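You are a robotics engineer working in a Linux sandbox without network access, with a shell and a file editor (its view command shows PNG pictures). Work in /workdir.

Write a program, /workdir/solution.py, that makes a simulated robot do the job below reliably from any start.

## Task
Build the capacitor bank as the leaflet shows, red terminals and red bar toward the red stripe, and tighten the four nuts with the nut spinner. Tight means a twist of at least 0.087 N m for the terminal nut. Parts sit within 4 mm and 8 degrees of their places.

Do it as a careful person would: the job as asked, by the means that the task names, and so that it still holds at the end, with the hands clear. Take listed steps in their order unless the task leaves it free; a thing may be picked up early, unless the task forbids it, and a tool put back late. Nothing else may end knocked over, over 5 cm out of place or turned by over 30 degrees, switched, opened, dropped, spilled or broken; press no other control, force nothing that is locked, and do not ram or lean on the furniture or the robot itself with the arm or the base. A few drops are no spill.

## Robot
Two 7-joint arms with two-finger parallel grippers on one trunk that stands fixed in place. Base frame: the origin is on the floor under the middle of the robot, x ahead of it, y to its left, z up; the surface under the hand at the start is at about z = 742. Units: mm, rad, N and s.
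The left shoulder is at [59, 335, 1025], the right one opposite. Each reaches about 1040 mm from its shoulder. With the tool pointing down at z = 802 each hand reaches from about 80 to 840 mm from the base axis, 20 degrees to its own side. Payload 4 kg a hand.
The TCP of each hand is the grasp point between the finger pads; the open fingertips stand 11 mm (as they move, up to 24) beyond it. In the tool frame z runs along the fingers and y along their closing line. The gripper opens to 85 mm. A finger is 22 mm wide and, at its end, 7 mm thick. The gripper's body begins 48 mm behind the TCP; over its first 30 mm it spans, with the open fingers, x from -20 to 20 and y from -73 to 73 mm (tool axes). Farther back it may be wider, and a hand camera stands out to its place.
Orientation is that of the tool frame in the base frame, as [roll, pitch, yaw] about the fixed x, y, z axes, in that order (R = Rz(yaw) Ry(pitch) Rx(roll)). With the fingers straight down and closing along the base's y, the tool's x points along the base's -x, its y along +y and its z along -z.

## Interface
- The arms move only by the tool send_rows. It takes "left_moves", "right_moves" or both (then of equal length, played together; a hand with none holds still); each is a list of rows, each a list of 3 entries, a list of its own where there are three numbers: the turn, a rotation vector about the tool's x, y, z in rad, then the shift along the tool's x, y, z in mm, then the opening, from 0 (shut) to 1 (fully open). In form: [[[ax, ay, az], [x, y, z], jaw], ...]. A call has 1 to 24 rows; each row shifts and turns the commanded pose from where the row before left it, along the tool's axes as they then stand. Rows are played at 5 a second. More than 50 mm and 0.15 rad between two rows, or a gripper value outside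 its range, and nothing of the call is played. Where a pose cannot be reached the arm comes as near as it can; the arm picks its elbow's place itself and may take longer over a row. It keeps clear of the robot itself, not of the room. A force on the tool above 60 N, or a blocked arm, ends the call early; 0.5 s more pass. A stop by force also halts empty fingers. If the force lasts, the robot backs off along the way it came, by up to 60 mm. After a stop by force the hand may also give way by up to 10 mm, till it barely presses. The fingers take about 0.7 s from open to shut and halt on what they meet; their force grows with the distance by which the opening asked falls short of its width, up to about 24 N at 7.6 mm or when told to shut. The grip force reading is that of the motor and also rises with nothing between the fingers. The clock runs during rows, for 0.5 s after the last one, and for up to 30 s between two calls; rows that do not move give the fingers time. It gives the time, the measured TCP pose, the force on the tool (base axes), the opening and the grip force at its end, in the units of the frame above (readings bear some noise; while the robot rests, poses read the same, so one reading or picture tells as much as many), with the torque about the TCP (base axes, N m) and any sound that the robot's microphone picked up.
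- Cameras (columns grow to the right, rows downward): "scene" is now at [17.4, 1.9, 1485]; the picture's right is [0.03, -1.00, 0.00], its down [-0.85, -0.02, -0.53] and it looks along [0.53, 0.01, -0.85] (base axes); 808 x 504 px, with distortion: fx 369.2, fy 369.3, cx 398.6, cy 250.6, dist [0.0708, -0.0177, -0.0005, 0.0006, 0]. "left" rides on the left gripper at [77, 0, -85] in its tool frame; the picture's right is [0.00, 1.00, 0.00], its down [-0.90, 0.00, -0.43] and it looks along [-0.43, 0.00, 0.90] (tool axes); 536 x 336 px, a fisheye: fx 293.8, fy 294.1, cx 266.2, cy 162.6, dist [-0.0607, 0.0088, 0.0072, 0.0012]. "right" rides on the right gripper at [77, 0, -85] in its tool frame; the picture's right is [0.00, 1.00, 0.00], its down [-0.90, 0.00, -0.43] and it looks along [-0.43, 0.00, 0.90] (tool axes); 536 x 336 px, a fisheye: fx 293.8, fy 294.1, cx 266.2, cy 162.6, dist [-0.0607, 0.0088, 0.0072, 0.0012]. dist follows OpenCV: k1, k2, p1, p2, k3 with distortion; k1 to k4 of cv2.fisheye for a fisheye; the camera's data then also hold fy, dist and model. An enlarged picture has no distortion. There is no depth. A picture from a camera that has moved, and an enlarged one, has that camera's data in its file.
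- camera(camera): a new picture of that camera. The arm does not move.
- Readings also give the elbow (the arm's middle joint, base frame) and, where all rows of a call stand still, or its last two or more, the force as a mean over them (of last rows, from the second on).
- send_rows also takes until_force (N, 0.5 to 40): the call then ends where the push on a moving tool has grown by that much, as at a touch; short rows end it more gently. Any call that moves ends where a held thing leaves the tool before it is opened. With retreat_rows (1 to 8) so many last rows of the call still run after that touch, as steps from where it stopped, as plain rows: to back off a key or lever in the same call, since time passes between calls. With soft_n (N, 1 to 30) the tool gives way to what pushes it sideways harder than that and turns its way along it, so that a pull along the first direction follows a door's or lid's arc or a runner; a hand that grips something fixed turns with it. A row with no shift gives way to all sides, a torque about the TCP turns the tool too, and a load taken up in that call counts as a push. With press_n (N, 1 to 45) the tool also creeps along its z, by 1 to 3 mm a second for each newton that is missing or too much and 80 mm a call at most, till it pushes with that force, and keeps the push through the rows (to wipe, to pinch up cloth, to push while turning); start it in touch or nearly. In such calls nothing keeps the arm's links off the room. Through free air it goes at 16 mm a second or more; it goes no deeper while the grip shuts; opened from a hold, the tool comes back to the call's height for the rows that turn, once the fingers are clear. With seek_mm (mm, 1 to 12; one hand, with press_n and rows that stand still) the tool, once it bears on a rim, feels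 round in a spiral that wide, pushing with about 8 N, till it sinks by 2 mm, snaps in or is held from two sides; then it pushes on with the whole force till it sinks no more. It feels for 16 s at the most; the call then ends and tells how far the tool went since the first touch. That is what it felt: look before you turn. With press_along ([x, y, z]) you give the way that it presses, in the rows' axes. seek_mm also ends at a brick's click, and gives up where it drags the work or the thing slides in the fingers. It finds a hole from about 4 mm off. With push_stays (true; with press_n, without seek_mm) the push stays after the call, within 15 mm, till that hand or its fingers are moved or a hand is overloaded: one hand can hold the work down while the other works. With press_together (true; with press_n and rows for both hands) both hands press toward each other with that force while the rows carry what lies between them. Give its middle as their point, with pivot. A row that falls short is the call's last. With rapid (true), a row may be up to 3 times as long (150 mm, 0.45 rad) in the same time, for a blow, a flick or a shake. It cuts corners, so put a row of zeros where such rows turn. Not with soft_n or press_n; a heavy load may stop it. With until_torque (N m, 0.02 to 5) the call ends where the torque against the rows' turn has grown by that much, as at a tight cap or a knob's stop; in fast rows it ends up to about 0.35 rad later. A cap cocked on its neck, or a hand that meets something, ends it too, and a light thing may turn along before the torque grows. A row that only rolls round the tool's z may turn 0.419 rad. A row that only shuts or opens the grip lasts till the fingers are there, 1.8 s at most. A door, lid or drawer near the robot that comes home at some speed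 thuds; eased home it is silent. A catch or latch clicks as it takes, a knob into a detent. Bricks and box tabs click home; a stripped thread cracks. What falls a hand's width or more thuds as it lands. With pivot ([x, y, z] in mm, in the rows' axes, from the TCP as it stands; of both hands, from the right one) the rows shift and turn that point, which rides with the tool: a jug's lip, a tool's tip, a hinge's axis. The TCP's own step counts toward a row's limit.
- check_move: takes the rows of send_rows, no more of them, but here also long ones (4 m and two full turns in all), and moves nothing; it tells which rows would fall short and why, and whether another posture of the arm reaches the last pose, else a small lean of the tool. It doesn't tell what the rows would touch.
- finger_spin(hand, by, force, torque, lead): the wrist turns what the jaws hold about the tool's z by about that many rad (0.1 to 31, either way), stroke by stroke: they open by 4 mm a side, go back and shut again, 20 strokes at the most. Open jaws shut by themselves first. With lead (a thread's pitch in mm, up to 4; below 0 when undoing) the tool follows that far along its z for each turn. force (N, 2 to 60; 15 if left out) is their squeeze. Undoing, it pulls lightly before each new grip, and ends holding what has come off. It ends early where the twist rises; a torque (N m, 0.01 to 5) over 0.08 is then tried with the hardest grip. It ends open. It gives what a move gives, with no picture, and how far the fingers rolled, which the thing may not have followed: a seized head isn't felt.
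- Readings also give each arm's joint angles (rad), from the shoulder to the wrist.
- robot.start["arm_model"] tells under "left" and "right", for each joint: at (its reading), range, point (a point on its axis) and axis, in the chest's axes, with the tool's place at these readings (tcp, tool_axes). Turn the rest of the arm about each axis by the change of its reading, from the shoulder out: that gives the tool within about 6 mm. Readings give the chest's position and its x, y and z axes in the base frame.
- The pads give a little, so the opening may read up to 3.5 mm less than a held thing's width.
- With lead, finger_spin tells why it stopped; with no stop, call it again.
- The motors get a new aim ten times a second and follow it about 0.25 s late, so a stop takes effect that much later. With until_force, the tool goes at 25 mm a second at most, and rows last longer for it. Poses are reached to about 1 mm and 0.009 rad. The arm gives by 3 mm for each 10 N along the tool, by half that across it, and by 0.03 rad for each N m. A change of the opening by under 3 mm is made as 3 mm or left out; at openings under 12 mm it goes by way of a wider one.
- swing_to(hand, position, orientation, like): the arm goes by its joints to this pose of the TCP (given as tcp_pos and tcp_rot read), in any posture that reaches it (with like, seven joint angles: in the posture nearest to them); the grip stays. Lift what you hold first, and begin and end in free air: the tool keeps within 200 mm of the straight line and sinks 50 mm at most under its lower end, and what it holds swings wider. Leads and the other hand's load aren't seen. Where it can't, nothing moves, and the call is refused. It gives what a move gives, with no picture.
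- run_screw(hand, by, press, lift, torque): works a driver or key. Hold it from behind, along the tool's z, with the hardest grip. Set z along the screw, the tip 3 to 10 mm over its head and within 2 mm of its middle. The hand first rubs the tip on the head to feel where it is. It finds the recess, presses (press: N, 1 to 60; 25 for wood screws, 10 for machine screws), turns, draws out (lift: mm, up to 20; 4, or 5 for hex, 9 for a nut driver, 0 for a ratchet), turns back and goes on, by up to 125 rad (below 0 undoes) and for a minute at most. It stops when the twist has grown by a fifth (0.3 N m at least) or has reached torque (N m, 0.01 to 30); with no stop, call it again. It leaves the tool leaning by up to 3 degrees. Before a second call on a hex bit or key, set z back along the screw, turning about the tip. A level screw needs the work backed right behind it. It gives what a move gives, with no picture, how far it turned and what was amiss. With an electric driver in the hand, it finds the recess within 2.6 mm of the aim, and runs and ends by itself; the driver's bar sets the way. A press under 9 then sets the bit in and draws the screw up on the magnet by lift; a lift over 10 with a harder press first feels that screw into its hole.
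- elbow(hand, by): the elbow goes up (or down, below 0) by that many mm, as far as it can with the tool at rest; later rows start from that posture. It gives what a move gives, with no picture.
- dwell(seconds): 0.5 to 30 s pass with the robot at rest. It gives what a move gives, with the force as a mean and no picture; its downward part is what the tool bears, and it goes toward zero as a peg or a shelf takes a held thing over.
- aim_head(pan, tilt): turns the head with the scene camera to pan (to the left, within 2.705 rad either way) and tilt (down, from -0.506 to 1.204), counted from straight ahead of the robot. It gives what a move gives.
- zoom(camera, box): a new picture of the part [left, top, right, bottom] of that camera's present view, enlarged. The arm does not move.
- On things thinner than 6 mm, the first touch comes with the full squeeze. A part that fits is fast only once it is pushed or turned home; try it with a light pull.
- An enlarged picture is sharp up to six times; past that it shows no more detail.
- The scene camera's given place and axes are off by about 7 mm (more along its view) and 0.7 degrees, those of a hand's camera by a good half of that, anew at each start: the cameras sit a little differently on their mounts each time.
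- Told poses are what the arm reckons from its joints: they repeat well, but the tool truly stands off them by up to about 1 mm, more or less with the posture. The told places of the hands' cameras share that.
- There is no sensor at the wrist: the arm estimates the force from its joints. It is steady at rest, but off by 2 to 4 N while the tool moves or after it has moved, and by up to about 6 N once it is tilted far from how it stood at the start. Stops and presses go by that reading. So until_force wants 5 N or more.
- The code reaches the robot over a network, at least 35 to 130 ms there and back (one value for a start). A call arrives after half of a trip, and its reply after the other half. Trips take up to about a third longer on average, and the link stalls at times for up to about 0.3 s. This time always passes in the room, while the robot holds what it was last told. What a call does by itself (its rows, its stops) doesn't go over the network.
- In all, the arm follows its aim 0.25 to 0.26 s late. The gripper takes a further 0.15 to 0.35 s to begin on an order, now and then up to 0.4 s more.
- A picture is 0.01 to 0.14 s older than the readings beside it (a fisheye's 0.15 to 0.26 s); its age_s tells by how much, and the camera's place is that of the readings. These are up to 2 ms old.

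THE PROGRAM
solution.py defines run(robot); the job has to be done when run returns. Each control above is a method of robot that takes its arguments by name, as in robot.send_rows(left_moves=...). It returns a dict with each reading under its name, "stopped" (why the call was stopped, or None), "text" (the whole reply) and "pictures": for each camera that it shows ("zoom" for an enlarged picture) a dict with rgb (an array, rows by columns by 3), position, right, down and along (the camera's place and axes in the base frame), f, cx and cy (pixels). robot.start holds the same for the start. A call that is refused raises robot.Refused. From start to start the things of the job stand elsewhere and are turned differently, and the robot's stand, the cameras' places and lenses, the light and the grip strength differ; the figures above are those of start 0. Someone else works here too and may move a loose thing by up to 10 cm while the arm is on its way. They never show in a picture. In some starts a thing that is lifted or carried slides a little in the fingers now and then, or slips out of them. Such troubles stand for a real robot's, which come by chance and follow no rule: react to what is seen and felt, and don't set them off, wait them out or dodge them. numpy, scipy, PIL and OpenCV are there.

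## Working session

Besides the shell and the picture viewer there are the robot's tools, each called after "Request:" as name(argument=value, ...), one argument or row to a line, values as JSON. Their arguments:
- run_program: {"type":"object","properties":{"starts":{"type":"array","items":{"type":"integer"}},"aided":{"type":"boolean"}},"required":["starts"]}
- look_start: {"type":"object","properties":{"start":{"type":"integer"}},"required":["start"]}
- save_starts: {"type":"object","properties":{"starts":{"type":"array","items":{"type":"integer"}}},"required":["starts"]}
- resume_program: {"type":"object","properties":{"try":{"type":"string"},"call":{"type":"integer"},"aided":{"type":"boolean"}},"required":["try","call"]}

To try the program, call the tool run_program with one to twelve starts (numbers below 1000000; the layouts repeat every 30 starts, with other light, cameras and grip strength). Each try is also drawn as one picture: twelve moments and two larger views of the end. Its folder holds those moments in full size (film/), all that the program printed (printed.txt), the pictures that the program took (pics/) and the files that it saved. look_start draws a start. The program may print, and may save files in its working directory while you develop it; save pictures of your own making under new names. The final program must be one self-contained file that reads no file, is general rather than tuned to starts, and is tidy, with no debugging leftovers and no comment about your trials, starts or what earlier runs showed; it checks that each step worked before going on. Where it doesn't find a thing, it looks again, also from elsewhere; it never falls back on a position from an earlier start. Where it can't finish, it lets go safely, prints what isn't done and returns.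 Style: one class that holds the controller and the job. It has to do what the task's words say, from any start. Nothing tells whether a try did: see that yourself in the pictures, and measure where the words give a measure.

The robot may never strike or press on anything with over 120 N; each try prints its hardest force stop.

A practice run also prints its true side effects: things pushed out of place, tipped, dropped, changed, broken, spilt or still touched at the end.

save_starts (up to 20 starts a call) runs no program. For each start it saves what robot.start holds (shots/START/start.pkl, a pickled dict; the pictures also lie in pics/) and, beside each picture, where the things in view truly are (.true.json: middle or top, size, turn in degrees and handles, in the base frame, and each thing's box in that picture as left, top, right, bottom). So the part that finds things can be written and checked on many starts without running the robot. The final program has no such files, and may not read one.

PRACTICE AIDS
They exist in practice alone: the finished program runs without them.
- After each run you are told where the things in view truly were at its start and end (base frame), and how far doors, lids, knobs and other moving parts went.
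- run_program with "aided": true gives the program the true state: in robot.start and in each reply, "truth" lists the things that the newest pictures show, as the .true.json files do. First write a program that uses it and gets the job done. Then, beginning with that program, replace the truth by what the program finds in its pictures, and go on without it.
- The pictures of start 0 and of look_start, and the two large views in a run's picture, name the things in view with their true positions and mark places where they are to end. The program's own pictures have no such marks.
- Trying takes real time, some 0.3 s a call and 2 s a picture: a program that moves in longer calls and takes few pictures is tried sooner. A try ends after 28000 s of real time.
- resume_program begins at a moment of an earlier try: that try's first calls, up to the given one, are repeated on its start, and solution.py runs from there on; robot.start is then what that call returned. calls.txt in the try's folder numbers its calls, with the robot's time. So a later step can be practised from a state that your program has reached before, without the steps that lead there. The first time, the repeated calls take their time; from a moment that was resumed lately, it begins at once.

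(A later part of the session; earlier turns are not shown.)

```bash
cd /workdir && sed -n 1150,1511p src/main.py
```

```text
        plate = self.things["plate"]
        return flat(*self.things["barrier"][:2, 3], plate[2, 3], yaw_of(plate)) @ flat(*STUDS[nut], PLATE_TOP + STUD_TOP)

    def sees(self, hand, goal, names):
        """Measures the named things of the bank from over goal, a little aside so that what is held does not hide them."""
        stations = [goal @ frame(shift) for shift in ((-70, 0, 0), (-50, 70, 0), (-50, -70, 0), (0, 80, 0), (0, -80, 0))]
        missing = list(names)
        for station in sorted(stations, key=lambda pose: bearing(hand, pose[:3, 3])[0] > reach(self.cruise(hand))):
            self.travel(hand, station)
            missing = [name for name in missing if not self.inspect(hand, name)]
            if not missing:
                return True
        return False

    def aim(self, hand, goal, names):
        if not self.sees(hand, goal, names):
            raise RuntimeError(f"the {' or the '.join(names)} is not seen in its place")

    def confirm(self, hand, name, seat):
        """Looks whether a part that was let go of here sits in its seat; if so, it counts as mounted."""
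        last_seen, self.things[name] = self.things[name], seat
        if not (self.inspect(hand, name) or self.sees(hand, self.tool(hand), [name])):
            self.things[name] = last_seen
        elif apart(seat, self.things[name]) < 3.5 and (name in STUDS or abs(yaw_of(inv(seat) @ self.things[name])) < np.radians(7.5)):
            self.mounted.append(name)
        return name in self.mounted

    def already_in(self, name, seat):
        """Whether a part that slipped out over the bank has come down in its seat."""
        if name not in self.things or apart(self.things[name], seat) > 20:
            return False
        hand = self.nearer_hand(seat[:3, 3])
        self.hover(hand, seat[:3, 3], 60)
        return self.confirm(hand, name, seat)

    def insert(self, hand, seat):
        """Lowers the held part into its seat."""
        name = self.held[hand].name
        entry = SEATING[kind_of(name)][0]
        self.travel(hand, seat @ inv(self.held[hand].frame))
        for _ in range(3):
            self.move(hand, lifted(seat @ inv(self.held[hand].frame), entry + 18), 25)
            goal = seat @ inv(self.check_hold(hand))
            self.settle(hand, lifted(goal, entry + 2.5))
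            if self.approach(hand, lifted(goal, -3)) > 5.5:
                self.play(hand, [self.tool(hand)] * 3, press_n=8, seek_mm=3)
            if self.tool(hand)[2, 3] - goal[2, 3] < 2.5:
                return
        self.move(hand, lifted(self.tool(hand), entry + 18), 10)
        raise RuntimeError(f"the {name} would not go into its place")

    def install(self, name):
        """Takes a part from the mat and sets it into the bank."""
        kind = kind_of(name)
        if self.already_in(name, self.seats(name)[0]):
            return
        hand, grasp, goal = self.fetch(name, ways_to(kind, self.seats(name)))
        self.aim(hand, goal, {"capacitor": ["plate"], "barrier": CAPACITORS}.get(kind, ["barrier"]))
        seat = min(self.seats(name), key=lambda pose: norm(turn_of(inv(goal) @ pose @ grasp.frame)))
        self.insert(hand, seat)
        self.let_go(hand, SEATING[kind][1])
        if not self.confirm(hand, name, seat):
            raise RuntimeError(f"the {name} does not sit in its place")

    def turned(self, hand, start, tip, turn, wobble=0.0):
        """The pose start, at the hand's present height, turned about the upright through tip, which circles by wobble."""
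        shift = (wobble * np.cos(3.6 * turn), wobble * np.sin(3.6 * turn), self.tool(hand)[2, 3] - start[2, 3])
        return frame(shift) @ start @ frame(tip, (0, 0, turn)) @ frame(-tip)

    def turning(self, hand, start, tip, first, last, step, wobble=0.0):
        """The turned poses from first to last, at most step rad apart."""
        turns = np.linspace(first, last, 2 + int(abs(last - first) / step))[1:]
        return [self.turned(hand, start, tip, turn, wobble) for turn in turns]

    def nut_ways(self, nut):
        """The ways of holding a nut midway through half a turn on its stud, the fingers' short side toward the next stud."""
        stud, ways = self.stud(nut), []
        for hand in HANDS:
            outward = wrap(yaw_of(stud) + np.copysign(np.pi / 2, STUDS[nut][1]) - bearing(hand, stud[:3, 3])[1])
            roll, aside = (outward, -NUT_ASIDE) if abs(outward) < np.pi / 2 else (wrap(outward + np.pi), NUT_ASIDE)
            ways += [Way(hand, grasp, rolled(hand, stud[:3, 3], roll, inv(grasp.frame)[:3, 3]))
                     for grasp in GRASPS["nut"] if np.isclose(inv(grasp.frame)[0, 3], aside)]
        return ways

    def start_nut(self, nut):
        """Takes a nut, sets it on its stud and gives it its first two half turns with the fingers."""
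        if self.already_in(nut, lifted(self.stud(nut), -1)):
            return
        if self.held:
            self.lay_spinner_back()
        hand, _, goal = self.fetch(nut, self.nut_ways(nut))
        first, last = np.clip(roll_of(hand, goal) + np.array([np.pi, -np.pi]) / 2, -2.9, 2.9)
        self.things["stud"] = self.stud(nut)
        self.aim(hand, rolled(hand, goal[:3, 3], first, np.zeros(3)), ["stud"])
        stud = self.things.pop("stud")
        start = rolled(hand, stud[:3, 3], first, self.held[hand].frame[:3, 3])
        self.travel(hand, start)
        self.move(hand, lifted(start, 25))
        tip = self.check_hold(hand)[:3, 3]
        start = rolled(hand, stud[:3, 3], first, tip)
        self.settle(hand, lifted(start, 3))
        self.approach(hand, lifted(start, -4), 5)
        self.play(hand, [self.turned(hand, start, tip, 0)] * 3, press_n=5)
        self.play(hand, self.turning(hand, start, tip, 0, first - last, 0.24), press_n=5, until_torque=0.25)
        again = self.turned(hand, start, tip, 0)
        self.release(hand, 5)
        self.move(hand, lifted(self.tool(hand), 9))
        self.follow(hand, self.turning(hand, start, tip, roll_of(hand, start) - roll_of(hand, self.tool(hand)), 0, 0.38))
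        if self.approach(hand, again, 6) < 2 and self.grip(hand, 0) > 8:
            self.play(hand, self.turning(hand, start, tip, 0, first - last, 0.24), press_n=5, until_torque=0.25)
        self.grip(hand, 15)
        self.move(hand, lifted(self.tool(hand), 30), 15)
        if not self.confirm(hand, nut, lifted(stud, -1)):
            raise RuntimeError(f"the {nut} is not on its stud")

    def straighten(self, name):
        """Turns a capacitor back in its ring, since turning its nuts drags it clockwise.

        Before the tightening it is set a little the other way; after it only the play of the whole bank is left.
        """
        target, near_enough, most = np.radians((0, 4, 3) if self.tight else (3, 2, 12))
        nuts = [nut for row in ROWS for nut in STUDS if STUDS[nut] == (RINGS[CAPACITORS.index(name)], row)]
        grasps = [downward(0, 0, 62 + fingertip(50), yaw) for yaw in (0, np.pi)]
        hand, grasp = max(((hand, grasp) for hand in HANDS for grasp in grasps),
                          key=lambda option: ease_of(option[0], self.seats(name)[0] @ option[1]) + 0.1 * (option[0] == "left"))
        self.use(hand)
        self.opening[hand] = 64
        for tries_left in (2, 1, 0):
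            self.aim(hand, self.seats(name)[0] @ grasp, ["plate"] + nuts)
            plate, first, second = self.things["plate"], *(self.things[nut][:2, 3] for nut in nuts)
            twist = wrap(np.arctan2(*(second - first)[::-1]) - np.pi / 2 - yaw_of(plate))
            if abs(twist - target) < near_enough or (not tries_left and abs(twist) < np.radians(7.5)):
                return
            if tries_left:
                middle = flat(*(first + second) / 2, plate[2, 3] + PLATE_TOP, yaw_of(plate))
                before, after = (middle @ flat(0, 0, 0, half * np.clip(twist - target, -most, most)) @ grasp for half in (0.5, -0.5))
                self.travel(hand, before)
                self.settle(hand, lifted(before, 45))
                if self.approach(hand, before) < 2:
                    self.settle(hand, before)
                    self.grip(hand, 0)
                    self.play(hand, between(self.tool(hand), after, 5, 0.03))
                    self.grip(hand, 64)
                self.move(hand, lifted(self.tool(hand), 55), 15)
        raise RuntimeError(f"the {name} stands turned in its ring")

    # The nut spinner: one hand, the server, picks it up by its collar; the other, the driver, takes its handle from behind.

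    def drives(self, hand):
        return hand in self.held and self.held[hand].name == "spinner" and self.held[hand].frame[2, 0] > 0.7

    def serving_pose(self, server, back=0.0):
        """The server's level pose while the spinner, socket down and beside the bank, changes hands; or that many mm behind it."""
        y = -80 if self.things["plate"][1, 3] > -25 else 30
        return backed(downward(410, y, TABLE + 288, SIDE[server] * np.radians(100)) @ frame(turn=(0, -np.pi / 2, 0)), back)

    def waiting_pose(self, server):
        """The server's downward pose before and after that, clear of the driver."""
        return self.serving_pose(server, 250) @ frame(turn=(0, np.pi / 2, 0))

    def hand_over(self, taker, grasp, goal):
        """Shuts the taker's fingers on the spinner at goal; only if they have it, the other hand lets go and draws back."""
        giver = other_hand(taker)
        if self.approach(taker, goal) > 5:
            raise RuntimeError("the fingers met something on their way to the spinner")
        self.settle(taker, goal)
        if abs(self.grip(taker, 0) - grasp.width) > 4:
            raise RuntimeError("the spinner did not change hands")
        self.held[taker] = Hold(self.held.pop(giver).name, inv(grasp.frame), self.width(taker))
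        self.grip(giver, grasp.opening)
        self.move(giver, backed(self.tool(giver), 70), 20)

    def take_spinner(self):
        """Gets the spinner into the driver's hand, and returns that hand."""
        for hand in filter(self.drives, HANDS):
            return hand
        distance = {hand: bearing(hand, self.things["plate"][:3, 3])[0] for hand in HANDS}
        driver = "left" if distance["left"] < max(590, distance["right"]) else "right"
        server = other_hand(driver)
        self.fetch("spinner", [Way(server, GRASPS["spinner"][0], self.waiting_pose(server))])
        self.travel(server, self.waiting_pose(server))
        self.move(server, self.serving_pose(server))
        spinner = self.tool(server) @ self.check_hold(server)
        grasp = min(DRIVING_GRASPS, key=lambda option: abs(roll_of(driver, spinner @ option.frame)))
        self.opening[driver] = grasp.opening
        self.travel(driver, backed(spinner @ grasp.frame, 75))
        self.move(driver, backed(spinner @ grasp.frame, 75))
        self.hand_over(driver, grasp, spinner @ grasp.frame)
        self.move(server, self.waiting_pose(server))
        self.park(server)
        return driver

    def give_spinner_back(self, driver):
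        """Hands the spinner back to the server, which lays it where it lay or, if it cannot reach there, aside."""
        server, grasp = other_hand(driver), GRASPS["spinner"][0]
        spinner = self.serving_pose(server) @ inv(grasp.frame)
        self.use(driver)
        self.travel(driver, spinner @ inv(self.held[driver].frame))
        self.move(driver, spinner @ inv(self.check_hold(driver)))
        self.opening[server] = grasp.opening
        self.travel(server, self.waiting_pose(server))
        self.move(server, self.serving_pose(server, 70))
        self.hand_over(server, grasp, self.serving_pose(server))
        self.park(driver)
        self.move(server, self.waiting_pose(server))
        if ease_of(server, self.spinner_home @ grasp.frame) > 0:
            self.put_down(server, self.spinner_home)
        else:
            self.lay_aside(server)

    def lay_spinner_back(self):
        """Sees to it that the spinner lies where it lay."""
        for hand in filter(self.drives, HANDS):
            self.give_spinner_back(hand)
        for _ in range(3):
            self.find("spinner")
            miss = inv(self.spinner_home) @ self.things["spinner"]
            if norm(miss[:3, 3]) < 25 and abs(yaw_of(miss)) < 0.25:
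                return
            self.put_down(self.fetch("spinner", ways_to("spinner", [self.spinner_home])).hand, self.spinner_home)
        raise RuntimeError("the spinner is not back in its place")

    # Tightening

    def twist(self, hand):
        return self.readings[hand + "_wrist_torque"][2]

    def turn_from(self, hand, start):
        """How far the hand has turned clockwise since start."""
        return (yaw_of(start) - yaw_of(self.tool(hand)) + 0.4) % (2 * np.pi) - 0.4

    def proves_tight(self, hand, start, tip, idle):
        """Turns on in small steps, pressing the bank onto the mat, until the mean of the noisy twist is clearly high or low."""
        turn, twists = self.turn_from(hand, start), []
        while len(twists) < 30 and turn < STROKE + 0.2 and (len(twists) < 5 or np.mean(twists[-5:]) > 0.05):
            turn += 0.005 if twists and np.mean(twists[-3:]) > TIGHT + 0.02 else 0.04
            self.play(hand, [self.turned(hand, start, tip, turn)] * 2, press_n=15)
            twists.append(self.twist(hand) - np.mean(idle))
            if len(twists) >= 8 and np.mean(twists[-8:]) > TIGHT:
                return True
        return False

    def stroke(self, hand, nut, start, tip, wobble, idle):
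        """Sets the socket on the nut, turns until the stroke ends or the nut is tight, and lifts it off again.

        The socket circles by wobble as it turns, to find the nut's flats. idle gathers what the twist reads without
        a load. Keeps track of the nut's height, and tells whether the socket went down over it.
        """
        bar_top = self.things["plate"][2, 3] + PLATE_TOP + COLLAR_TOP + BAR_THICKNESS
        self.approach(hand, lifted(start, -13), 5, 2)
        idle.append(self.twist(hand))
        touch = place(self.tool(hand), tip)[2] - bar_top
        gap = touch - NUT_HEIGHT if touch > 3.2 else self.things[nut][2, 3] - bar_top
        for _ in range(4):
            turn = self.turn_from(hand, start)
            if nut not in self.tight and turn < STROKE - 0.3:
                stopped = self.play(hand, self.turning(hand, start, tip, turn, STROKE, 0.25, wobble), press_n=4, until_torque=0.22)
                if stopped and self.proves_tight(hand, start, tip, idle) and gap < 4:
                    self.tight.append(nut)
        turn, engaged = self.turn_from(hand, start), place(self.tool(hand), tip)[2] - bar_top < 3.2
        self.things[nut][2, 3] = bar_top + np.clip(gap - engaged * turn / (2 * np.pi), 0, 7)
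        unwound = self.turned(hand, start, tip, turn - 0.3)
        clear = max(start[2, 3] + 3 - unwound[2, 3], 8)
        self.play(hand, [lifted(unwound, rise) for rise in (0.5, 1, 3, 6, (6 + clear) / 2, clear)])
        idle.append(self.twist(hand))
        if nut not in self.tight:
            self.follow(hand, self.turning(hand, start, tip, turn - 0.3, 0, 0.38))
            idle.append(self.twist(hand))
        return engaged

    def tighten(self, nut):
        """Runs a started nut down with the spinner until it is tight, looking at nut and socket again every few strokes."""
        if nut not in self.mounted:
            self.start_nut(nut)
        hand, idle, missed = self.take_spinner(), [], 0
        self.use(hand)
        for _ in range(8):
            if not self.sees(hand, rolled(hand, self.things[nut][:3, 3], WOUND_ROLL, place(self.held[hand].frame, SPINNER_TIP)), [nut]):
                self.mounted.remove(nut)
                raise RuntimeError(f"the {nut} is not seen on its stud")
            tip = place(self.check_hold(hand), SPINNER_TIP)
            start = rolled(hand, np.r_[self.things[nut][:2, 3], self.stud(nut)[2, 3] + 4], WOUND_ROLL, tip)
            self.travel(hand, start)
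            self.move(hand, lifted(start, 15))
            for _ in range(4):
                self.move(hand, lifted(start, 4))
                idle.append(self.twist(hand))
            for _ in range(4):
                missed = 0 if self.stroke(hand, nut, start, tip, (1.0, 1.6, 0.5)[missed % 3], idle) else missed + 1
                if nut in self.tight:
                    return
                if missed > 1:
                    break
        self.give_spinner_back(hand)
        raise RuntimeError(f"the {nut} would not get tight")

    # The job

    def prepare(self):
        """Looks over the table, fits both hands' cameras to the empty plate, and the head's camera to theirs."""
        self.survey("plate")
        for hand in reversed(HANDS):
            self.find("plate", [hand])
        self.survey("plate")
        position, camera = self.things["plate"][:3, 3], self.overview["camera"]
        score, glimpse = search(self.overview, "plate", position[:2] - 25, position[:2] + 25, position[2])[0]
        if score > 0.45:
            self.correction["scene"] = inv(camera) @ frame(position - glimpse[:3, 3]) @ camera
            self.survey("plate")

    def clear_hands(self):
        """Takes both hands aside, empty ones first, and has them lay down whatever they hold but the spinner's handle."""
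        for hand in HANDS:
            if hand not in self.held and self.tool(hand)[2, 3] < PARKED - 10:
                if not self.opening[hand]:
                    self.grip(hand, self.width(hand) + 10)
                self.play(hand, between(self.tool(hand), backed(self.tool(hand), 70), 20, 0.13))
        for hand in sorted(HANDS, key=lambda each: (each in self.held, -self.tool(each)[2, 2])):
            if self.tool(hand)[2, 2] > -0.9 and self.tool(hand)[2, 3] > CRUISE + 40:
                self.move(hand, self.waiting_pose(hand))
            self.park(hand)
        for hand in HANDS:
            if hand in self.held and not self.drives(hand):
                self.lay_aside(hand)

    def finish(self):
        """Leaves both hands empty and clear of everything."""
        self.clear_hands()
        if self.held:
            self.lay_spinner_back()
        for hand in HANDS:
            self.park(hand)

    def attempt(self, trials, step, *arguments):
        """Tries a step, beginning afresh after each trouble; tells whether it worked."""
        for trial in range(trials):
            try:
                if trial:
                    self.clear_hands()
                if trial and step not in (self.prepare, self.finish):
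                    self.find("plate")
                step(*arguments)
                return True
            except (RuntimeError, self.robot.Refused) as trouble:
                print("Trouble:", trouble)
        return False

    def work(self):
        steps = [("finding the plate", 4, self.prepare)]
        steps += [(f"mounting the {name}", 8, self.install, name) for name in CAPACITORS + ("barrier",) + BARS]
        steps += [(f"starting {nut}", 8, self.start_nut, nut) for nut in STUDS]
        straightening = [(f"straightening the {name}", 2, self.straighten, name) for name in CAPACITORS]
        steps += straightening + [(f"tightening {nut}", 8, self.tighten, nut) for nut in STUDS]
        steps += [("laying the spinner back", 8, self.lay_spinner_back)] + straightening
        while steps and self.attempt(*steps[0][1:]):
            steps.pop(0)
        undone = [step[0] for step in steps] + ([] if self.attempt(4, self.finish) else ["clearing the hands"])
        print("Not done: " + "; ".join(undone) if undone else "The bank is built and its four nuts are tight.")


def run(robot):
    Builder(robot).work()
```

```bash
cd /workdir && cat mk.sh pr.sh dev/hook.py dev/x7.py dev/x6.py dev/x8.py; wc -l dev/mock.py; ls runs | tail -30
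```

```text
#!/bin/bash
cd /workdir; cat src/main.py dev/hook.py dev/$1.py > solution.py; rm -rf dev/tickets; mkdir dev/tickets; python3 -m py_compile solution.py && date
#!/bin/bash
# compact log: best fit per picture
awk '/ fit /{k=$1 $3; if(k!=last && last!="") print keep; last=k; keep=$0; next} {if(last!=""){print keep; last=""}} /=> \[\]$/{next} {print}' /workdir/runs/$1*/printed.txt | sed -E "s/swing_to \{.*\} =>/swing_to =>/; s/; the commanded pose is now the measured one//; s/ \| -?0.0 -?0.0 / | /g" | cut -c1-${2:-230}


import pickle,time,traceback,os,glob,sys
np.set_printoptions(precision=2,suppress=True,linewidth=220)
T0=real();LIMIT=6600
import warnings;warnings.simplefilter('ignore')
class Spy:
    def __init__(s,r,n=0): s._r=r;s.start=r.start;s.Refused=r.Refused;s.n=n;s.t=0
    def __getattr__(s,k):
        f=getattr(s._r,k)
        def g(**a):
            if real()-T0>LIMIT: raise SystemError('real-time limit of the trial')
            r=f(**a);s.last=r;s.n+=1;s.t=r.get('t',s.t)
            if not QUIET and ((r.get('stopped') and 'until_force' not in a and 'until_torque' not in a) or k in('finger_spin','run_screw') or any(x in a for x in('seek_mm',))):
                print(f'   [{s.n}] {k}',{x:y for x,y in a.items() if 'moves' not in x},'=>',[l for l in r['text'].split('\n') if not l.startswith(('left','right','t:','chest','head'))])
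            return r
        return g
def P6(T): return '(%.1f %.1f %.1f | %.1f %.1f %.1f)'%(*T[:3,3],*np.degrees(Rotation.from_matrix(T[:3,:3]).as_euler('xyz')))
def overlay(v,kind,pose,blockers=(),sc=2):
    P,px,n,c=Builder.find_edges(v,kind,pose,0.7,list(blockers)+v.get('gripper',[]))
    im=cv2.resize(np.clip(v['rgb'][...,::-1]*100,0,255).astype(np.uint8),None,fx=sc,fy=sc,interpolation=cv2.INTER_CUBIC)
    u=project(v,place(pose,P));m=abs(((u-px)*n).sum(1))
    for a,cc,mm in zip(u,c,m): cv2.circle(im,tuple(int(x) for x in np.round((a+.5)*sc-.5)),2,(0,255,0) if cc>.3 and mm<.45 else (255,0,255),-1)
    return cv2.resize(im,None,fx=1/sc,fy=1/sc,interpolation=cv2.INTER_AREA)
def slim(v): return {k:(x.astype(np.float16) if k=='rgb' else x) for k,x in v.items() if k not in('maps','smooth')}
_fit=Builder.fit
def fit(self,views,kind,guess,spread,spans=(4,2,1,.7),blockers=(),camera_spread=(0,)*6,axes=None):
    r=_fit(self,views,kind,guess,spread,spans,blockers,camera_spread,axes);n=self.robot.n
    who=sys._getframe(1).f_code.co_name
    if r[1]>BEST.get(f'f{n:04d}_{kind.replace(" ","")}',-1)+.02: print(f'   [{n}] fit {kind} q={r[1]:.2f} {P6(r[0])} d={P6(inv(guess)@r[0])}'+(f' mount {P6(r[2])}' if any(camera_spread) else ''))
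    tag=f'f{n:04d}_{kind.replace(" ","")}'
    if r[1]<=BEST.get(tag,-1): return r
    BEST[tag]=r[1]
    v=dict(views[-1],camera=views[-1]['camera']@r[2])
    cv2.imwrite(tag+'.jpg',overlay(v,kind,r[0],blockers))
    if SAVEFITS and (r[1]<.75 or any(camera_spread)): pickle.dump(([slim(v) for v in views],kind,guess,spread,spans,blockers,camera_spread,r,axes),open(tag+'.pkl','wb'))
    return r
Builder.fit=fit
def trace(name):
    f=getattr(Builder,name)
    def g(self,*a,**k):
        d=lambda x:P6(x) if isinstance(x,np.ndarray) and x.shape==(4,4) else '%.2f'%x if isinstance(x,float) else '['+', '.join(map(d,x))+']' if isinstance(x,(tuple,list)) else str(x)
        r=f(self,*a,**k)
        if name=='lower' and sys._getframe(1).f_code.co_name=='stroke': return r
        h=a[0] if a and isinstance(a[0],str) and a[0] in HANDS else None
        if name=='plan': a=a[:1]
        if name=='attempt': a=(a[0].__name__,)+a[1:]
        print(f'[{self.robot.n} t{self.robot.t:.0f} r{real()-T0:.0f}] {name}',*[d(x) for x in a if not isinstance(x,dict)],'->',d(r),*(['F',self.readings[h+'_force'],'w',self.readings[h+'_width']] if h and name in('lower','grip') else [P6(self.held[h][1]),*([place(self.held[h][1],(134.3,0,0))] if self.held[h][0]=='spinner' else [])] if name=='check_hold' and r else []))
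        return r
    setattr(Builder,name,g)
for _n in('survey','sight','calibrate','plan','pick','lower','grip','check_hold','let_go','insert','install','start_nut','put_down','take_spinner','tighten','return_spinner','straighten','hand_over','sees','fetch','attempt'):
    if hasattr(Builder,_n): trace(_n)
BEST={};SAVEFITS=True;QUIET=False
def mark(b,tag=''):
    b.call('dwell',seconds=.5)
    d={k:v for k,v in b.__dict__.items() if k not in('robot','readings')}
    if d.get('overview'): d['overview']=slim(d['overview'])
    pickle.dump(d,open(f'state{b.robot.n}.pkl','wb'));print(f'=== MARK {tag} call {b.robot.n} t {b.robot.t}')
def begin(robot,resume=None):
    if robot.start['t']<1: return Builder(Spy(robot))
    run_,n=resume
    b=Builder.__new__(Builder);b.__dict__.update(pickle.load(open(glob.glob(f'/workdir/runs/{run_}*/state{n}.pkl')[0],'rb')))
    if b.overview: b.overview['rgb']=b.overview['rgb'].astype(np.float32)
    b.robot=Spy(robot,n);b.readings=robot.start;return b
def snap(b,cam,tag,point=None,radius=60):
    v=b.look(cam,point,radius) if cam in HANDS else b.zoom('scene',point)
    cv2.imwrite(f's{b.robot.n:04d}_{tag}.png',np.clip(v['rgb'][...,::-1]*100,0,255).astype(np.uint8));pickle.dump(slim(v),open(f's{b.robot.n:04d}_{tag}.pkl','wb'));return v
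def scenebox(b,P,w=70):
    u=project(b.overview,P);L=b.lens['scene'];c=(u-b.overview['centre'])/b.overview['f'];c=c*(1+.07*(c@c))*L['f']+[L['cx'],L['cy']]
    return [c[0]-w,c[1]-w*.62,c[0]+w,c[1]+w*.62]
def st(b,h,tag,ref=np.eye(4)):
    r=b.readings;print(f'[{b.robot.n} t{b.robot.t:.0f}] {tag}',P6(inv(ref)@b.tool(h)),'F',r[h+'_force'],'T',r[h+'_wrist_torque'],'w',r[h+'_width'],'q',r[h+'_joint angles'])
def truth(b,word='nut'):
    t=b.robot.last.get('truth') if hasattr(b.robot,'last') else None
    if isinstance(t,dict): t=t.get('things',t)
    if t: print('      truth',[(x['name'][-8:],x.get('centre'),x.get('yaw')) for x in t if any(w in x['name'] for w in word.split('|'))])
def ticket():
    for i in range(99):
        try: os.close(os.open(f'/workdir/dev/tickets/{i}',os.O_CREAT|os.O_EXCL));return i
        except FileExistsError: pass
def tr(b):
    t=b.readings.get('truth') or [];t=t.get('things',t) if isinstance(t,dict) else t
    sh={'capacitor clamp plate':'P','brown stud capacitor':'C','cream insulating barrier':'B','red bus bar':'r','blue bus bar':'b','terminal nut':'n','nut spinner':'s'}
    return ' '.join('%s(%d,%d,%d|%d)'%(sh[x['name']],*x['centre'],x.get('yaw',0)) for x in t if x['name'] in sh and (x['name']!='terminal nut' or x['centre'][2]>800))
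def said(b): return [l[:60] for l in b.readings['text'].split('\n') if not l.startswith(('left','right','t:','chest','head'))]
_stroke=Builder.stroke
def stroke(self,hand,start,tip,wobble,idle):
    log=[];play=self.play
    def spy(h,poses,**o):
        s=play(h,poses,**o);r=self.readings;z=(place(self.tool(h),tip)-place(start,tip))
        if o.get('press_n')==15: log.append('%.2f'%(self.twist(h)-np.mean(idle)))
        elif o: log.append('%s(%.1f %.1f %.1f)%s'%('L' if 'until_force' in o else 'T',*z,'@%.2f!'%((yaw_of(start)-yaw_of(self.tool(h))+.3)%(2*np.pi)-.3) if s and 'press_n' in o else ''))
        return s
    self.play=spy
    try: r=_stroke(self,hand,start,tip,wobble,idle)
    finally:
        del self.play
        print(f'[{self.robot.n} t{self.robot.t:.0f} r{real()-T0:.0f}] stroke w{wobble}',*log,'idle %.2f'%np.mean(idle),'elbow',self.readings[hand+'_elbow'],tr(self))
    return r
Builder.stroke=stroke

_attempt=Builder.attempt
def attempt(self,step,*a):
    r=_attempt(self,step,*a);mark(self,step.__name__+' '+' '.join(a));return r
Builder.attempt=attempt
def run(robot):
    print('began at',T0)
    try: begin(robot).work()
    except Exception: traceback.print_exc(file=sys.stdout)
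def run(robot):
    b=begin(robot,('012',371));h='left';b.bank=b.things['plate'];b.tight=[];b.homes={'spinner':b.things['spinner']}
    for k in('stud 1','stud 2'): b.things.pop(k,None)
    try:
        T=b.tool(h)@frame(turn=(0,0,-.25));b.play(h,[lifted(T,z) for z in(1,4,8,12,20,30)])
        b.tighten(h,'1');print(tr(b))
        b.return_spinner(h);mark(b,'returned')
        for n in '34': b.start_nut(n);print(tr(b))
        for c in CAPACITORS: b.straighten(c);print(tr(b))
    except Exception: traceback.print_exc(file=sys.stdout)
def run(robot):
    b=begin(robot);rng=np.random.default_rng(int(abs(robot.start['left_tcp_pos'][0])*10))
    def truthlist():
        t=b.robot.last.get('truth') or [];return t.get('things',t) if isinstance(t,dict) else t
    def record(h,name,P,tag):
        out=[]
        for k,(shift,z,roll,rad) in enumerate((((0,0,0),CRUISE,rng.uniform(-2,2),200),((rng.uniform(-30,30),rng.uniform(-30,30),0),880,rng.uniform(-2.5,2.5),130))):
            b.opening[h]=85;b.travel(h,b.above(h,P+shift,z,roll));b.move(h,b.above(h,P+shift,z,roll));v=b.look(h,np.r_[P[:2],TABLE],rad);T=truthlist();out.append((slim(v),T))
            cv2.imwrite(f'd{b.robot.n:04d}_{tag}.jpg',np.clip(v['rgb'][...,::-1]*100,0,255).astype(np.uint8))
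        word={'barrier':'barrier','red bar':'red bus','blue bar':'blue bus','nut':'terminal nut','spinner':'spinner'}.get(name,'stud capacitor')
        c=[t for t in T if word in t['name']]
        if c:
            t=min(c,key=lambda t:norm(np.array(t['centre'][:2])-P[:2])+(1000 if name=='nut' and t['centre'][2]>757 else 0));print('LANDED',tag,name,P[:2].round(),{k:x for k,x in t.items() if k in('centre','yaw','foot_top_z','size')})
        else: t=None;print('LANDED',tag,name,'not in view')
        pickle.dump((name,P,out,b.level[h],dict(b.things)),open(f'd{b.robot.n:04d}_{tag}.pkl','wb'))
        return t
    try:
        b.survey();b.find('plate','left')
        for name in('nut','nut','nut','barrier','red bar','blue bar','capacitor 1','capacitor 2'):
            for mode in('natural','tilted'):
                if name=='nut' and mode=='tilted': break
                try:
                    h=b.find(name);ease,h2,grasp,_=b.plan(name,[b.things[name]],['left'])
                    if ease<=0: print('skip',name);break
                    if h!='left': b.find(name,'left')
                    h='left'
                    if not b.pick(h,name,grasp): break
                    T=b.tool(h);P=T[:3,3].copy()
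                    if mode=='natural':
                        z=rng.uniform(870,950);b.move(h,b.above(h,P,z,b.roll(h,T)))
                    else:
                        P=b.free_places(name)[rng.integers(4)][:3,3];b.travel(h,b.above(h,P,900,rng.uniform(-1.5,1.5)));s=rng.choice([-1,1])
                        b.move(h,b.above(h,P,880,b.roll(h,b.tool(h)))@frame(turn=(s*1.25,0,0) if 'cap' not in name else (0,1.0,0)))
                    n,hold=b.held.pop(h);P=(b.tool(h)@hold)[:3,3];b.grip(h,min(85,GRIPS[kind_of(name)][1]+(4 if mode=='natural' else 40)));b.call('dwell',seconds=1.5);b.things.pop(name,None)
                    b.move(h,b.above(h,b.tool(h)[:3,3],CRUISE,b.roll(h,downward(*b.tool(h)[:3,3],np.arctan2(b.tool(h)[1,1],b.tool(h)[0,1])+np.pi/2))))
                    t=record(h,name,P,mode+'_'+name.replace(' ',''))
                    if name!='nut':
                        if t is None or abs(t['foot_top_z'][1]-t['foot_top_z'][0]-top_of(kind_of(name)))>3: break
                        b.things[name]=flat(*t['centre'][:2],TABLE)
                except (RuntimeError,robot.Refused) as e:
                    print('Trouble',e);b.held.clear();b.things.pop(name,None);b.grip('left',85);break
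            if name!='nut': b.things.pop(name,None)
        b.survey();pickle.dump((slim(b.overview),truthlist()),open('overview.pkl','wb'))
    except Exception: traceback.print_exc(file=sys.stdout)
43 dev/mock.py
010_start43
011_start43
012_start43
013_start43
014_start43
015_start43
016_start43
017_start43
018_start2
018_start4
018_start60
018_start61
018_start63
018_start65
018_start71
018_start72
019_start30
019_start31
019_start33
019_start37
019_start38
019_start39
019_start40
019_start43
020_start123
020_start35
020_start43
020_start61
020_start92
020_start94
```

```bash
cd /workdir && grep -n "def " dev/main_v3.py | sed -n 1,200p | tr '\n' ' ' | cut -c1-5000; echo; awk '/^class Builder/,/def swing/' dev/main_v3.py | head -120; cat dev/mock.py
```

```text
36:def other_hand(hand): 40:def frame(position=(0, 0, 0), turn=(0, 0, 0)): 48:def flat(x, y, z, yaw=0.0): 52:def downward(x, y, z, yaw): 57:def lifted(pose, by): 61:def turn_of(pose): 65:def yaw_of(pose): 69:def wrap(angle): 73:def place(pose, points): 77:def project(view, points): 82:def ramp(value, low, high): 86:def colour_maps(rgb): 109:def contour(x, y, half_x, half_y, corner, z, spacing=2.0): 124:def circle(x, y, radius, z, spacing=2.0): 128:def shares(count): 133:def grid(xs, ys, zs): 137:def on_leaflet(xs, heights): 152:def bar_patches(colour): 221:def kind_of(name): 225:def top_of(kind): 229:def radius_of(kind): 234:def middle_of(kind, pose): 239:def lying(kind): 244:def solid_points(solids): 251:def grasp_on(kind, yaw): 257:def fingertip(opening): 262:def gripper_solids(opening): 273:def clearance(points, pose, solids): 286:def level_edge(outline, inside, outside="any", keep=slice(None)): 292:def facing(outline, eye): 296:def far_edge(outline, eye, inside, outside="any"): 300:def slab_edge(outline, thickness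, eye, inside, keep=slice(None)): 306:def hole(outline): 310:def flanks(centres, axis, radius, eye, inside, outside="any"): 320:def hexagon(z): 326:def edges(kind, eye): 357:def spinner_edges(eye): 374:    def __init__(self, robot): 392:    def call(self, name, **arguments): 396:    def tool(self, hand): 400:    def play(self, hand, poses, **options): 412:    def line(self, hand, goal, step=40.0, turn=0.13): 419:    def follow(self, hand, poses): 426:    def move(self, hand, goal, step=40.0): 429:    def settle(self, hand, goal, within=0.25): 436:    def lower(self, hand, goal, force=8.0): 441:    def grip(self, hand, opening): 448:    def bearing(hand, position): 454:    def reach(height): 458:    def roll(self, hand, pose): 462:    def above(self, hand, position, height, roll): 469:    def swing(self, hand, goal, joints=None): 484:    def cruise(self, hand): 491:    def travel(self, hand, goal): 504:    def park(self, hand): 513:    def zoom(self, camera, box): 523:    def balanced(self, camera, rgb): 532:    def look(self, hand, point, radius): 548:    def search(view, kind, low, high, height, count=1, cell=2.0): 582:    def find_edges(view, kind, pose, span, blockers): 627:    def fit(self, views, kind, guess, spread, spans=(4, 2, 1, 0.7), blockers=(), camera_spread=(0,) * 6, axes=None): 637:        def moved(values): 642:        def misses(values): 669:    def in_hand(self): 672:    def loose(self): 676:    def note(self, name, pose): 684:    def obstacles(self, *but): 687:    def vacant(self, pose, *but): 691:    def survey(self): 708:    def blockers(self, name): 714:    def measure(self, hand, name, view, slack=2.0): 728:    def inspect(self, hand, name, slack=2.0): 733:    def sight(self, hand, name, position): 748:    def calibrate(self, hand, name): 768:    def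 nearer_hand(self, position): 771:    def use(self, hand): 774:    def find(self, name, hand=None): 795:    def find_nut(self, hand): 811:    def room(self, tool, opening, *but): 816:    def ease(self, hand, tool, opening, *but): 822:    def plan(self, name, seats, hands): 839:    def free_places(self, name): 855:    def pick(self, hand, name, grasp): 878:    def holds(self, hand): 884:    def check_hold(self, hand): 908:    def let_go(self, hand, opening, rise=40): 914:    def put_down(self, hand, pose): 924:    def fetch(self, name, seats, hands=HANDS): 945:    def supports(self, name): 950:    def seats(self, name): 964:    def sees(self, hand, goal, names): 975:    def aim(self, hand, goal, names): 979:    def insert(self, hand, seat): 997:    def install(self, name): 1014:    def lay_aside(self, hand): 1021:    def stud(self, number): 1025:    def wound(self, hand, point, tip): 1029:    def start_nut(self, number): 1059:    def turned(self, hand, start, tip, turn, wobble=0.0): 1064:    def straighten(self, name): 1097:    def handover_pose(self, server): 1101:    def raise_server(self, server, back): 1108:    def lower_server(self, server): 1113:    def drives(self, hand): 1117:    def hand_over(self, taker, grasp, width): 1129:    def take_spinner(self, driver): 1153:    def return_spinner(self, driver): 1169:    def twist(self, hand): 1172:    def stroke(self, hand, start, tip, wobble, idle): 1204:    def tighten(self, hand, number): 1222:    def tighten_nuts(self): 1241:    def prepare(self): 1247:    def clear_hands(self): 1262:    def attempt(self, step, *arguments): 1275:    def work(self): 1287:def run(robot): 

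class Builder:
    """Controls both arms and does the job."""

    def __init__(self, robot):
        self.robot = robot
        self.readings = robot.start
        self.opening = {hand: FULL_OPENING for hand in HANDS}
        self.lens = robot.start["pictures"]
        self.correction = {}
        self.gain = {}
        self.level = {hand: TABLE for hand in HANDS}
        self.things = {}
        self.mounted = []
        self.held = {}
        self.overview = None
        self.bank = np.eye(4)
        self.tight = []
        self.homes = {}

    # Arms

    def call(self, name, **arguments):
        self.readings = getattr(self.robot, name)(**arguments)
        return self.readings

    def tool(self, hand):
        turn = Rotation.from_euler("xyz", self.readings[hand + "_tcp_rot"]).as_rotvec()
        return frame(self.readings[hand + "_tcp_pos"], turn)

    def play(self, hand, poses, **options):
        """Sends the hand through these poses and tells why it was stopped, if it was."""
        poses, rows = self.line(hand, poses[0], 45, 0.14) + poses[1:], []
        for before, after in zip([self.tool(hand)] + poses, poses):
            step = inv(before) @ after
            rows.append([turn_of(step).tolist(), step[:3, 3].tolist(), self.opening[hand] / FULL_OPENING])
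        for first in range(0, len(rows), 24):
            stopped = self.call("send_rows", **{hand + "_moves": rows[first:first + 24]}, **options)["stopped"]
            if stopped:
                return stopped
        return None

    def line(self, hand, goal, step=40.0, turn=0.13):
        """Poses along the straight way to goal."""
        start = self.tool(hand)
        shift, spin = goal[:3, 3] - start[:3, 3], turn_of(inv(start) @ goal)
        count = int(max(1, np.ceil(norm(shift) / step), np.ceil(norm(spin) / turn)))
        return [frame(shift * part) @ start @ frame(turn=spin * part) for part in np.arange(1, count + 1) / count]

    def follow(self, hand, poses):
        """Plays poses through free air; the hand has to arrive."""
        stopped = self.play(hand, poses)
        miss = inv(poses[-1]) @ self.tool(hand)
        if stopped or norm(miss[:3, 3]) > 10 or norm(turn_of(miss)) > 0.05:
            raise RuntimeError(f"the {hand} hand did not arrive ({stopped or 'out of reach'})")

    def move(self, hand, goal, step=40.0):
        self.follow(hand, self.line(hand, goal, step))

    def settle(self, hand, goal, within=0.25):
        """Moves to goal and corrects what the arm misses sideways."""
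        for _ in range(4):
            self.move(hand, goal, 25)
            if norm((self.tool(hand) - goal)[:2, 3]) < within:
                return

    def lower(self, hand, goal, force=8.0):
        """Goes gently to goal, or until it touches something, and tells how many mm short it ended."""
        self.play(hand, self.line(hand, goal, 4), until_force=force)
        return self.tool(hand)[2, 3] - goal[2, 3]

    def grip(self, hand, opening):
        """Drives the fingers to that opening and returns the one that they reach."""
        self.opening[hand] = float(opening)
        self.play(hand, [self.tool(hand)] * 3)
        return self.readings[hand + "_width"]

    @staticmethod
    def bearing(hand, position):
        """Distance and direction of a position from the hand's shoulder, seen from above."""
        x, y = position[:2] - SHOULDER[hand][:2]
        return np.hypot(x, y), np.arctan2(y, x)

    @staticmethod
    def reach(height):
        """How far from its shoulder a downward hand gets at that height."""
        return np.sqrt((UPPER_ARM + FOREARM - 10) ** 2 - (height + WRIST_TO_TCP - SHOULDER["left"][2]) ** 2)

    def roll(self, hand, pose):
        """The wrist's roll in that downward pose; at zero the camera is on the far side."""
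        return wrap(yaw_of(pose) - self.bearing(hand, pose[:3, 3])[1])

    def above(self, hand, position, height, roll):
        """The reachable downward pose at that height that is nearest to position."""
        distance, direction = self.bearing(hand, position)
        distance = np.clip(distance, 250, self.reach(height))
        x, y = SHOULDER[hand][:2] + distance * np.array([np.cos(direction), np.sin(direction)])
        return downward(x, y, height, direction + roll)

    def swing(self, hand, goal, joints=None):
from t import *
import main
class Refused(Exception): pass
class R:
    Refused=Refused
    def __init__(s):
        s.T={'left':downward(478,259,1083,np.pi),'right':downward(440,-135,1050,np.pi)};s.w={h:85. for h in HANDS};s.n=0;s.tw=0;s.b=None;s.start=s.rd();s.start['pictures']={}
    def rd(s,stop=None):
        s.n+=1;r={'stopped':stop}
        for h in HANDS:
            r[h+'_tcp_pos']=s.T[h][:3,3]+np.random.randn(3)*.1;r[h+'_tcp_rot']=Rotation.from_matrix(s.T[h][:3,:3]).as_euler('xyz');r[h+'_width']=s.w[h];r[h+'_wrist_torque']=[0,0,s.tw]
        return r
    def send_rows(s,left_moves=None,right_moves=None,**o):
        h,rows=('left',left_moves) if left_moves else('right',right_moves);assert 1<=len(rows)<=24
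        stop=None;s.tw=s.tw+.015 if o.get('press_n')==15 else 0
        for i,(a,t,j) in enumerate(rows):
            assert norm(t)<=50 and 0<=j<=1 and(norm(a)<=.15 or norm(a[:2])<1e-6 and norm(a)<.419),(a,t)
            s.T[h]=s.T[h]@frame(t,a)
            if j>0: s.w[h]=j*85
            elif s.w[h]>getattr(s,'cw'+h,0)+3 or getattr(s,'o'+h,1)>0: s.w[h]=s.width(h);setattr(s,'cw'+h,s.w[h])
            setattr(s,'o'+h,j)
            if 'until_torque' in o and i==8 and np.random.rand()<.3: stop='torque';break
        return s.rd(stop)
    def width(s,h):
        P=s.T[h][:3,3]
        if P[2]>1000: return 29.3 if P[2]>1060 else 27.2
        return GRIPS[kind_of(min((n for n in s.b.things if kind_of(n) in GRIPS),key=lambda n:norm((s.b.things[n]@grasp_on(kind_of(n),0))[:3,3]-P)))][1]
    def swing_to(s,hand,position,orientation,like):
        s.T[hand]=frame(position,Rotation.from_euler('xyz',orientation).as_rotvec());return s.rd()
    def dwell(s,seconds): return s.rd()
    def aim_head(s,**a): return s.rd()
W={'plate':flat(435,51,742,-1.62),'holder':flat(551,106,742,-1.38),'spinner':flat(486,-267,742,.2)@lying('spinner'),'barrier':flat(400,-120,742,1),'red bar':flat(560,-60,742,2),'blue bar':flat(330,200,742,2),'capacitor 1':flat(320,-30,742,0),'capacitor 2':flat(500,250,742,1),'leaflet':flat(700,0,742,-1.57)}
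class B(Builder):
    def survey(s):
        for n in s.loose(): s.note(n,s.things.get(n,W[n]))
    def sight(s,h,n,p): s.use(h);s.travel(h,s.above(h,p,CRUISE,0));return True
    def look(s,*a): return {}
    def fit(s,v,k,g,*a,**kw): return g,.9,np.eye(4)
    def measure(s,h,n,v,slack=2):
        if n=='nut 1' and len(s.tight)==4 and not hasattr(s,'x'): s.x=1;s.things[n]=frame((0,2,0))@s.things[n];s.back=1
        elif n=='nut 1' and getattr(s,'back',0): s.back=0;s.things[n]=frame((0,-2,0))@s.things[n];print('straightened')
        return True
r=R();b=r.b=B(r);b.work();print(r.n,b.tight,b.mounted)
```

```bash
cd /workdir && sed -n 466,512p dev/main_v3.py; sed -n 855,922p dev/main_v3.py; grep -h "held thing" runs/018*/printed.txt | head -5 | cut -c1-400; head -30 runs/018_start60/calls.txt
```

```text
        x, y = SHOULDER[hand][:2] + distance * np.array([np.cos(direction), np.sin(direction)])
        return downward(x, y, height, direction + roll)

    def swing(self, hand, goal, joints=None):
        """Goes to goal by the joints; unless told otherwise, with the elbow straight up."""
        if joints is None:
            wrist = place(goal, (0, 0, -WRIST_TO_TCP))
            distance, direction = self.bearing(hand, wrist)
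            span = norm(wrist - SHOULDER[hand])
            bend = np.arccos(min(1, (span ** 2 - UPPER_ARM ** 2 - FOREARM ** 2) / (2 * UPPER_ARM * FOREARM)))
            lean = np.arcsin(distance / span) - np.arcsin(FOREARM * np.sin(bend) / span)
            joints = [-SIDE[hand] * direction, lean, 0, bend, 0, np.pi - lean - bend, -SIDE[hand] * self.roll(hand, goal)]
        orientation = Rotation.from_matrix(goal[:3, :3]).as_euler("xyz")
        reply = self.call("swing_to", hand=hand, position=goal[:3, 3].tolist(), orientation=orientation.tolist(),
                          like=[float(angle) for angle in joints])
        if reply["stopped"]:
            raise RuntimeError(f"the {hand} arm was stopped ({reply['stopped']})")

    def cruise(self, hand):
        """The height at which the hand, and what hangs from it, passes over everything on the table."""
        if hand not in self.held:
            return CRUISE
        name, hold = self.held[hand]
        return max(CRUISE, TABLE + 135 + place(hold, solid_points(SOLIDS[kind_of(name)]))[:, 2].max())

    def travel(self, hand, goal):
        """Takes a downward hand over everything on the table to the place above goal."""
        start, end = self.tool(hand)[:3, 3], goal[:3, 3]
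        roll = self.roll(hand, self.tool(hand))
        corners = [start] + [np.r_[point[:2], max(point[2], self.cruise(hand))] for point in (start, end)]
        poses = []
        for first, last in zip(corners, corners[1:]):
            count = int(np.ceil(norm(last - first) / 32))
            poses += [self.above(hand, point, point[2], roll) for point in np.linspace(first, last, count + 1)[1:]]
        if poses:
            self.follow(hand, poses)
        self.swing(hand, self.above(hand, end, corners[-1][2], np.clip(self.roll(hand, goal), -2.9, 2.9)))

    def park(self, hand):
        """Takes the hand up and aside, out of the way of the head's camera and of the other arm."""
        direction = 0.0 if hand == "left" else -0.4
        x, y = SHOULDER[hand][:2] + 345 * np.array([np.cos(direction), np.sin(direction)])
        if norm(self.tool(hand)[:3, 3] - (x, y, 1180)) > 20:
            self.travel(hand, downward(x, y, 1180, direction + SIDE[hand] * np.pi / 2))

    # Pictures

    def pick(self, hand, name, grasp):
        """Takes a thing that has just been found; tells whether it is in the hand."""
        kind = kind_of(name)
        (_, _, depth), width, opening, _ = GRIPS[kind]
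        over = top_of(kind) - depth + 8
        self.opening[hand] = opening
        self.travel(hand, self.things[name] @ grasp)
        self.move(hand, lifted(self.things[name] @ grasp, over + 20))
        if not self.inspect(hand, name):
            return False
        goal = self.things[name] @ grasp
        self.settle(hand, lifted(goal, over), 0.6)
        if self.lower(hand, goal) < 1.5:
            self.settle(hand, goal, 0.6)
            if max(width - 4.5, width / 2) < self.grip(hand, 0) < width + 2:
                self.homes.setdefault(name, self.things[name])
                self.held[hand] = name, inv(grasp)
                self.move(hand, lifted(self.tool(hand), over + 10), 15)
                return self.check_hold(hand)
            self.grip(hand, opening)
        self.move(hand, lifted(self.tool(hand), over + 10))
        return False

    def holds(self, hand):
        """Whether the fingers still have the thing between them; if not, it counts as loose again."""
        if hand in self.held and self.readings[hand + "_width"] < 0.5 * GRIPS[kind_of(self.held[hand][0])][1]:
            self.things.pop(self.held.pop(hand)[0], None)
        return hand in self.held

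    def check_hold(self, hand):
        """Measures how the held thing sits in the fingers; tells whether it is still there."""
        if not self.holds(hand):
            return False
        name, hold = self.held[hand]
        kind, tool = kind_of(name), self.tool(hand)
        views = [self.look(hand, middle_of(kind, tool @ hold), radius_of(kind) + 12)]
        pads = tool @ frame((0, 0, 12))
        spread, wide_spread, tilts = (1.0, 0.7, 1.0, 0.005, 0.01, 0.02), (2, 1, 3, 0.01, 0.06, 0.03), (0, 0.12, -0.12)
        if kind == "spinner":
            views.append(self.look(hand, place(tool @ hold, (120, 0, 0)), 28))
            spread = wide_spread = (0.3, 0.5, 2, 0.004, 0.02, 0.004)
            tilts = (0, 0.02, -0.02, 0.045, -0.045, 0.07, -0.07)
        pose, agreement, _ = self.fit(views, kind, tool @ hold, spread, (2.5, 1.5, 1, 0.7), axes=pads)
        for slide, tilt in [(slide, tilt) for slide in (0, 4, 8, 13) for tilt in tilts]:
            if agreement < 0.75:
                guess = pads @ frame((0, 0, slide), (0, tilt, 0)) @ inv(pads) @ tool @ hold
                slid = self.fit(views, kind, guess, wide_spread, axes=pads)
                if slid[1] > agreement + 0.08:
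                    pose, agreement, _ = slid
        if agreement > 0.5:
            self.held[hand] = name, inv(tool) @ pose
        return self.holds(hand)

    def let_go(self, hand, opening, rise=40):
        name, hold = self.held.pop(hand)
        self.things[name] = self.tool(hand) @ hold
        self.grip(hand, opening)
        self.move(hand, lifted(self.tool(hand), rise), 15)

    def put_down(self, hand, pose):
        """Lays the held thing on the mat in that pose."""
        self.travel(hand, pose @ inv(self.held[hand][1]))
        self.move(hand, lifted(pose @ inv(self.held[hand][1]), 30))
        if self.check_hold(hand):
            name, hold = self.held[hand]
            self.move(hand, lifted(pose @ inv(hold), 8), 15)
            self.lower(hand, lifted(pose @ inv(hold), -5), 6)
            self.let_go(hand, GRIPS[kind_of(name)][2])
   [292] send_rows {} => ['heard: thud', 'stopped in row 4 (left hand): the held thing left the tool; the commanded pose is now the measured one']
Trouble: the left hand did not arrive (stopped in row 4 (left hand): the held thing left the tool; the commanded pose is now the measured one)
   [142] swing_to {'hand': 'left', 'position': [385.99188093861454, 81.44168286023441, 952.0], 'orientation': [3.141592653589793, 0.0, -0.4786643934456456], 'like': [0.6595767531884671, 0.34672659240009407, 0.0, 1.7570899637040411, 0.0, 1.0377760974856578, -0.1809123597428215]} => ['stopped (left hand): the held thing left the tool; the commanded pose is now the measured one']
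Trouble: the left arm was stopped (stopped (left hand): the held thing left the tool; the commanded pose is now the measured one)
   [120] send_rows {} => ['stopped in row 4 (left hand): the held thing left the tool; the commanded pose is now the measured one']
1 1.8 s send_rows
2 15.4 s swing_to
3 18.5 s send_rows
4 31.6 s swing_to
5 32.7 s aim_head
6 32.8 s zoom
7 40.3 s send_rows
8 42.2 s swing_to
9 43.2 s dwell
10 43.3 s zoom
11 44.6 s send_rows
12 45.5 s swing_to
13 46.2 s send_rows
14 47.3 s dwell
15 47.3 s zoom
16 48.1 s send_rows
17 49.0 s send_rows
18 54.4 s swing_to
19 55.7 s send_rows
20 56.7 s dwell
21 56.8 s zoom
22 58.5 s send_rows
23 59.6 s dwell
24 59.6 s zoom
25 61.6 s send_rows
26 63.1 s send_rows
27 68.5 s swing_to
28 69.4 s send_rows
29 70.5 s dwell
30 70.5 s zoom
```

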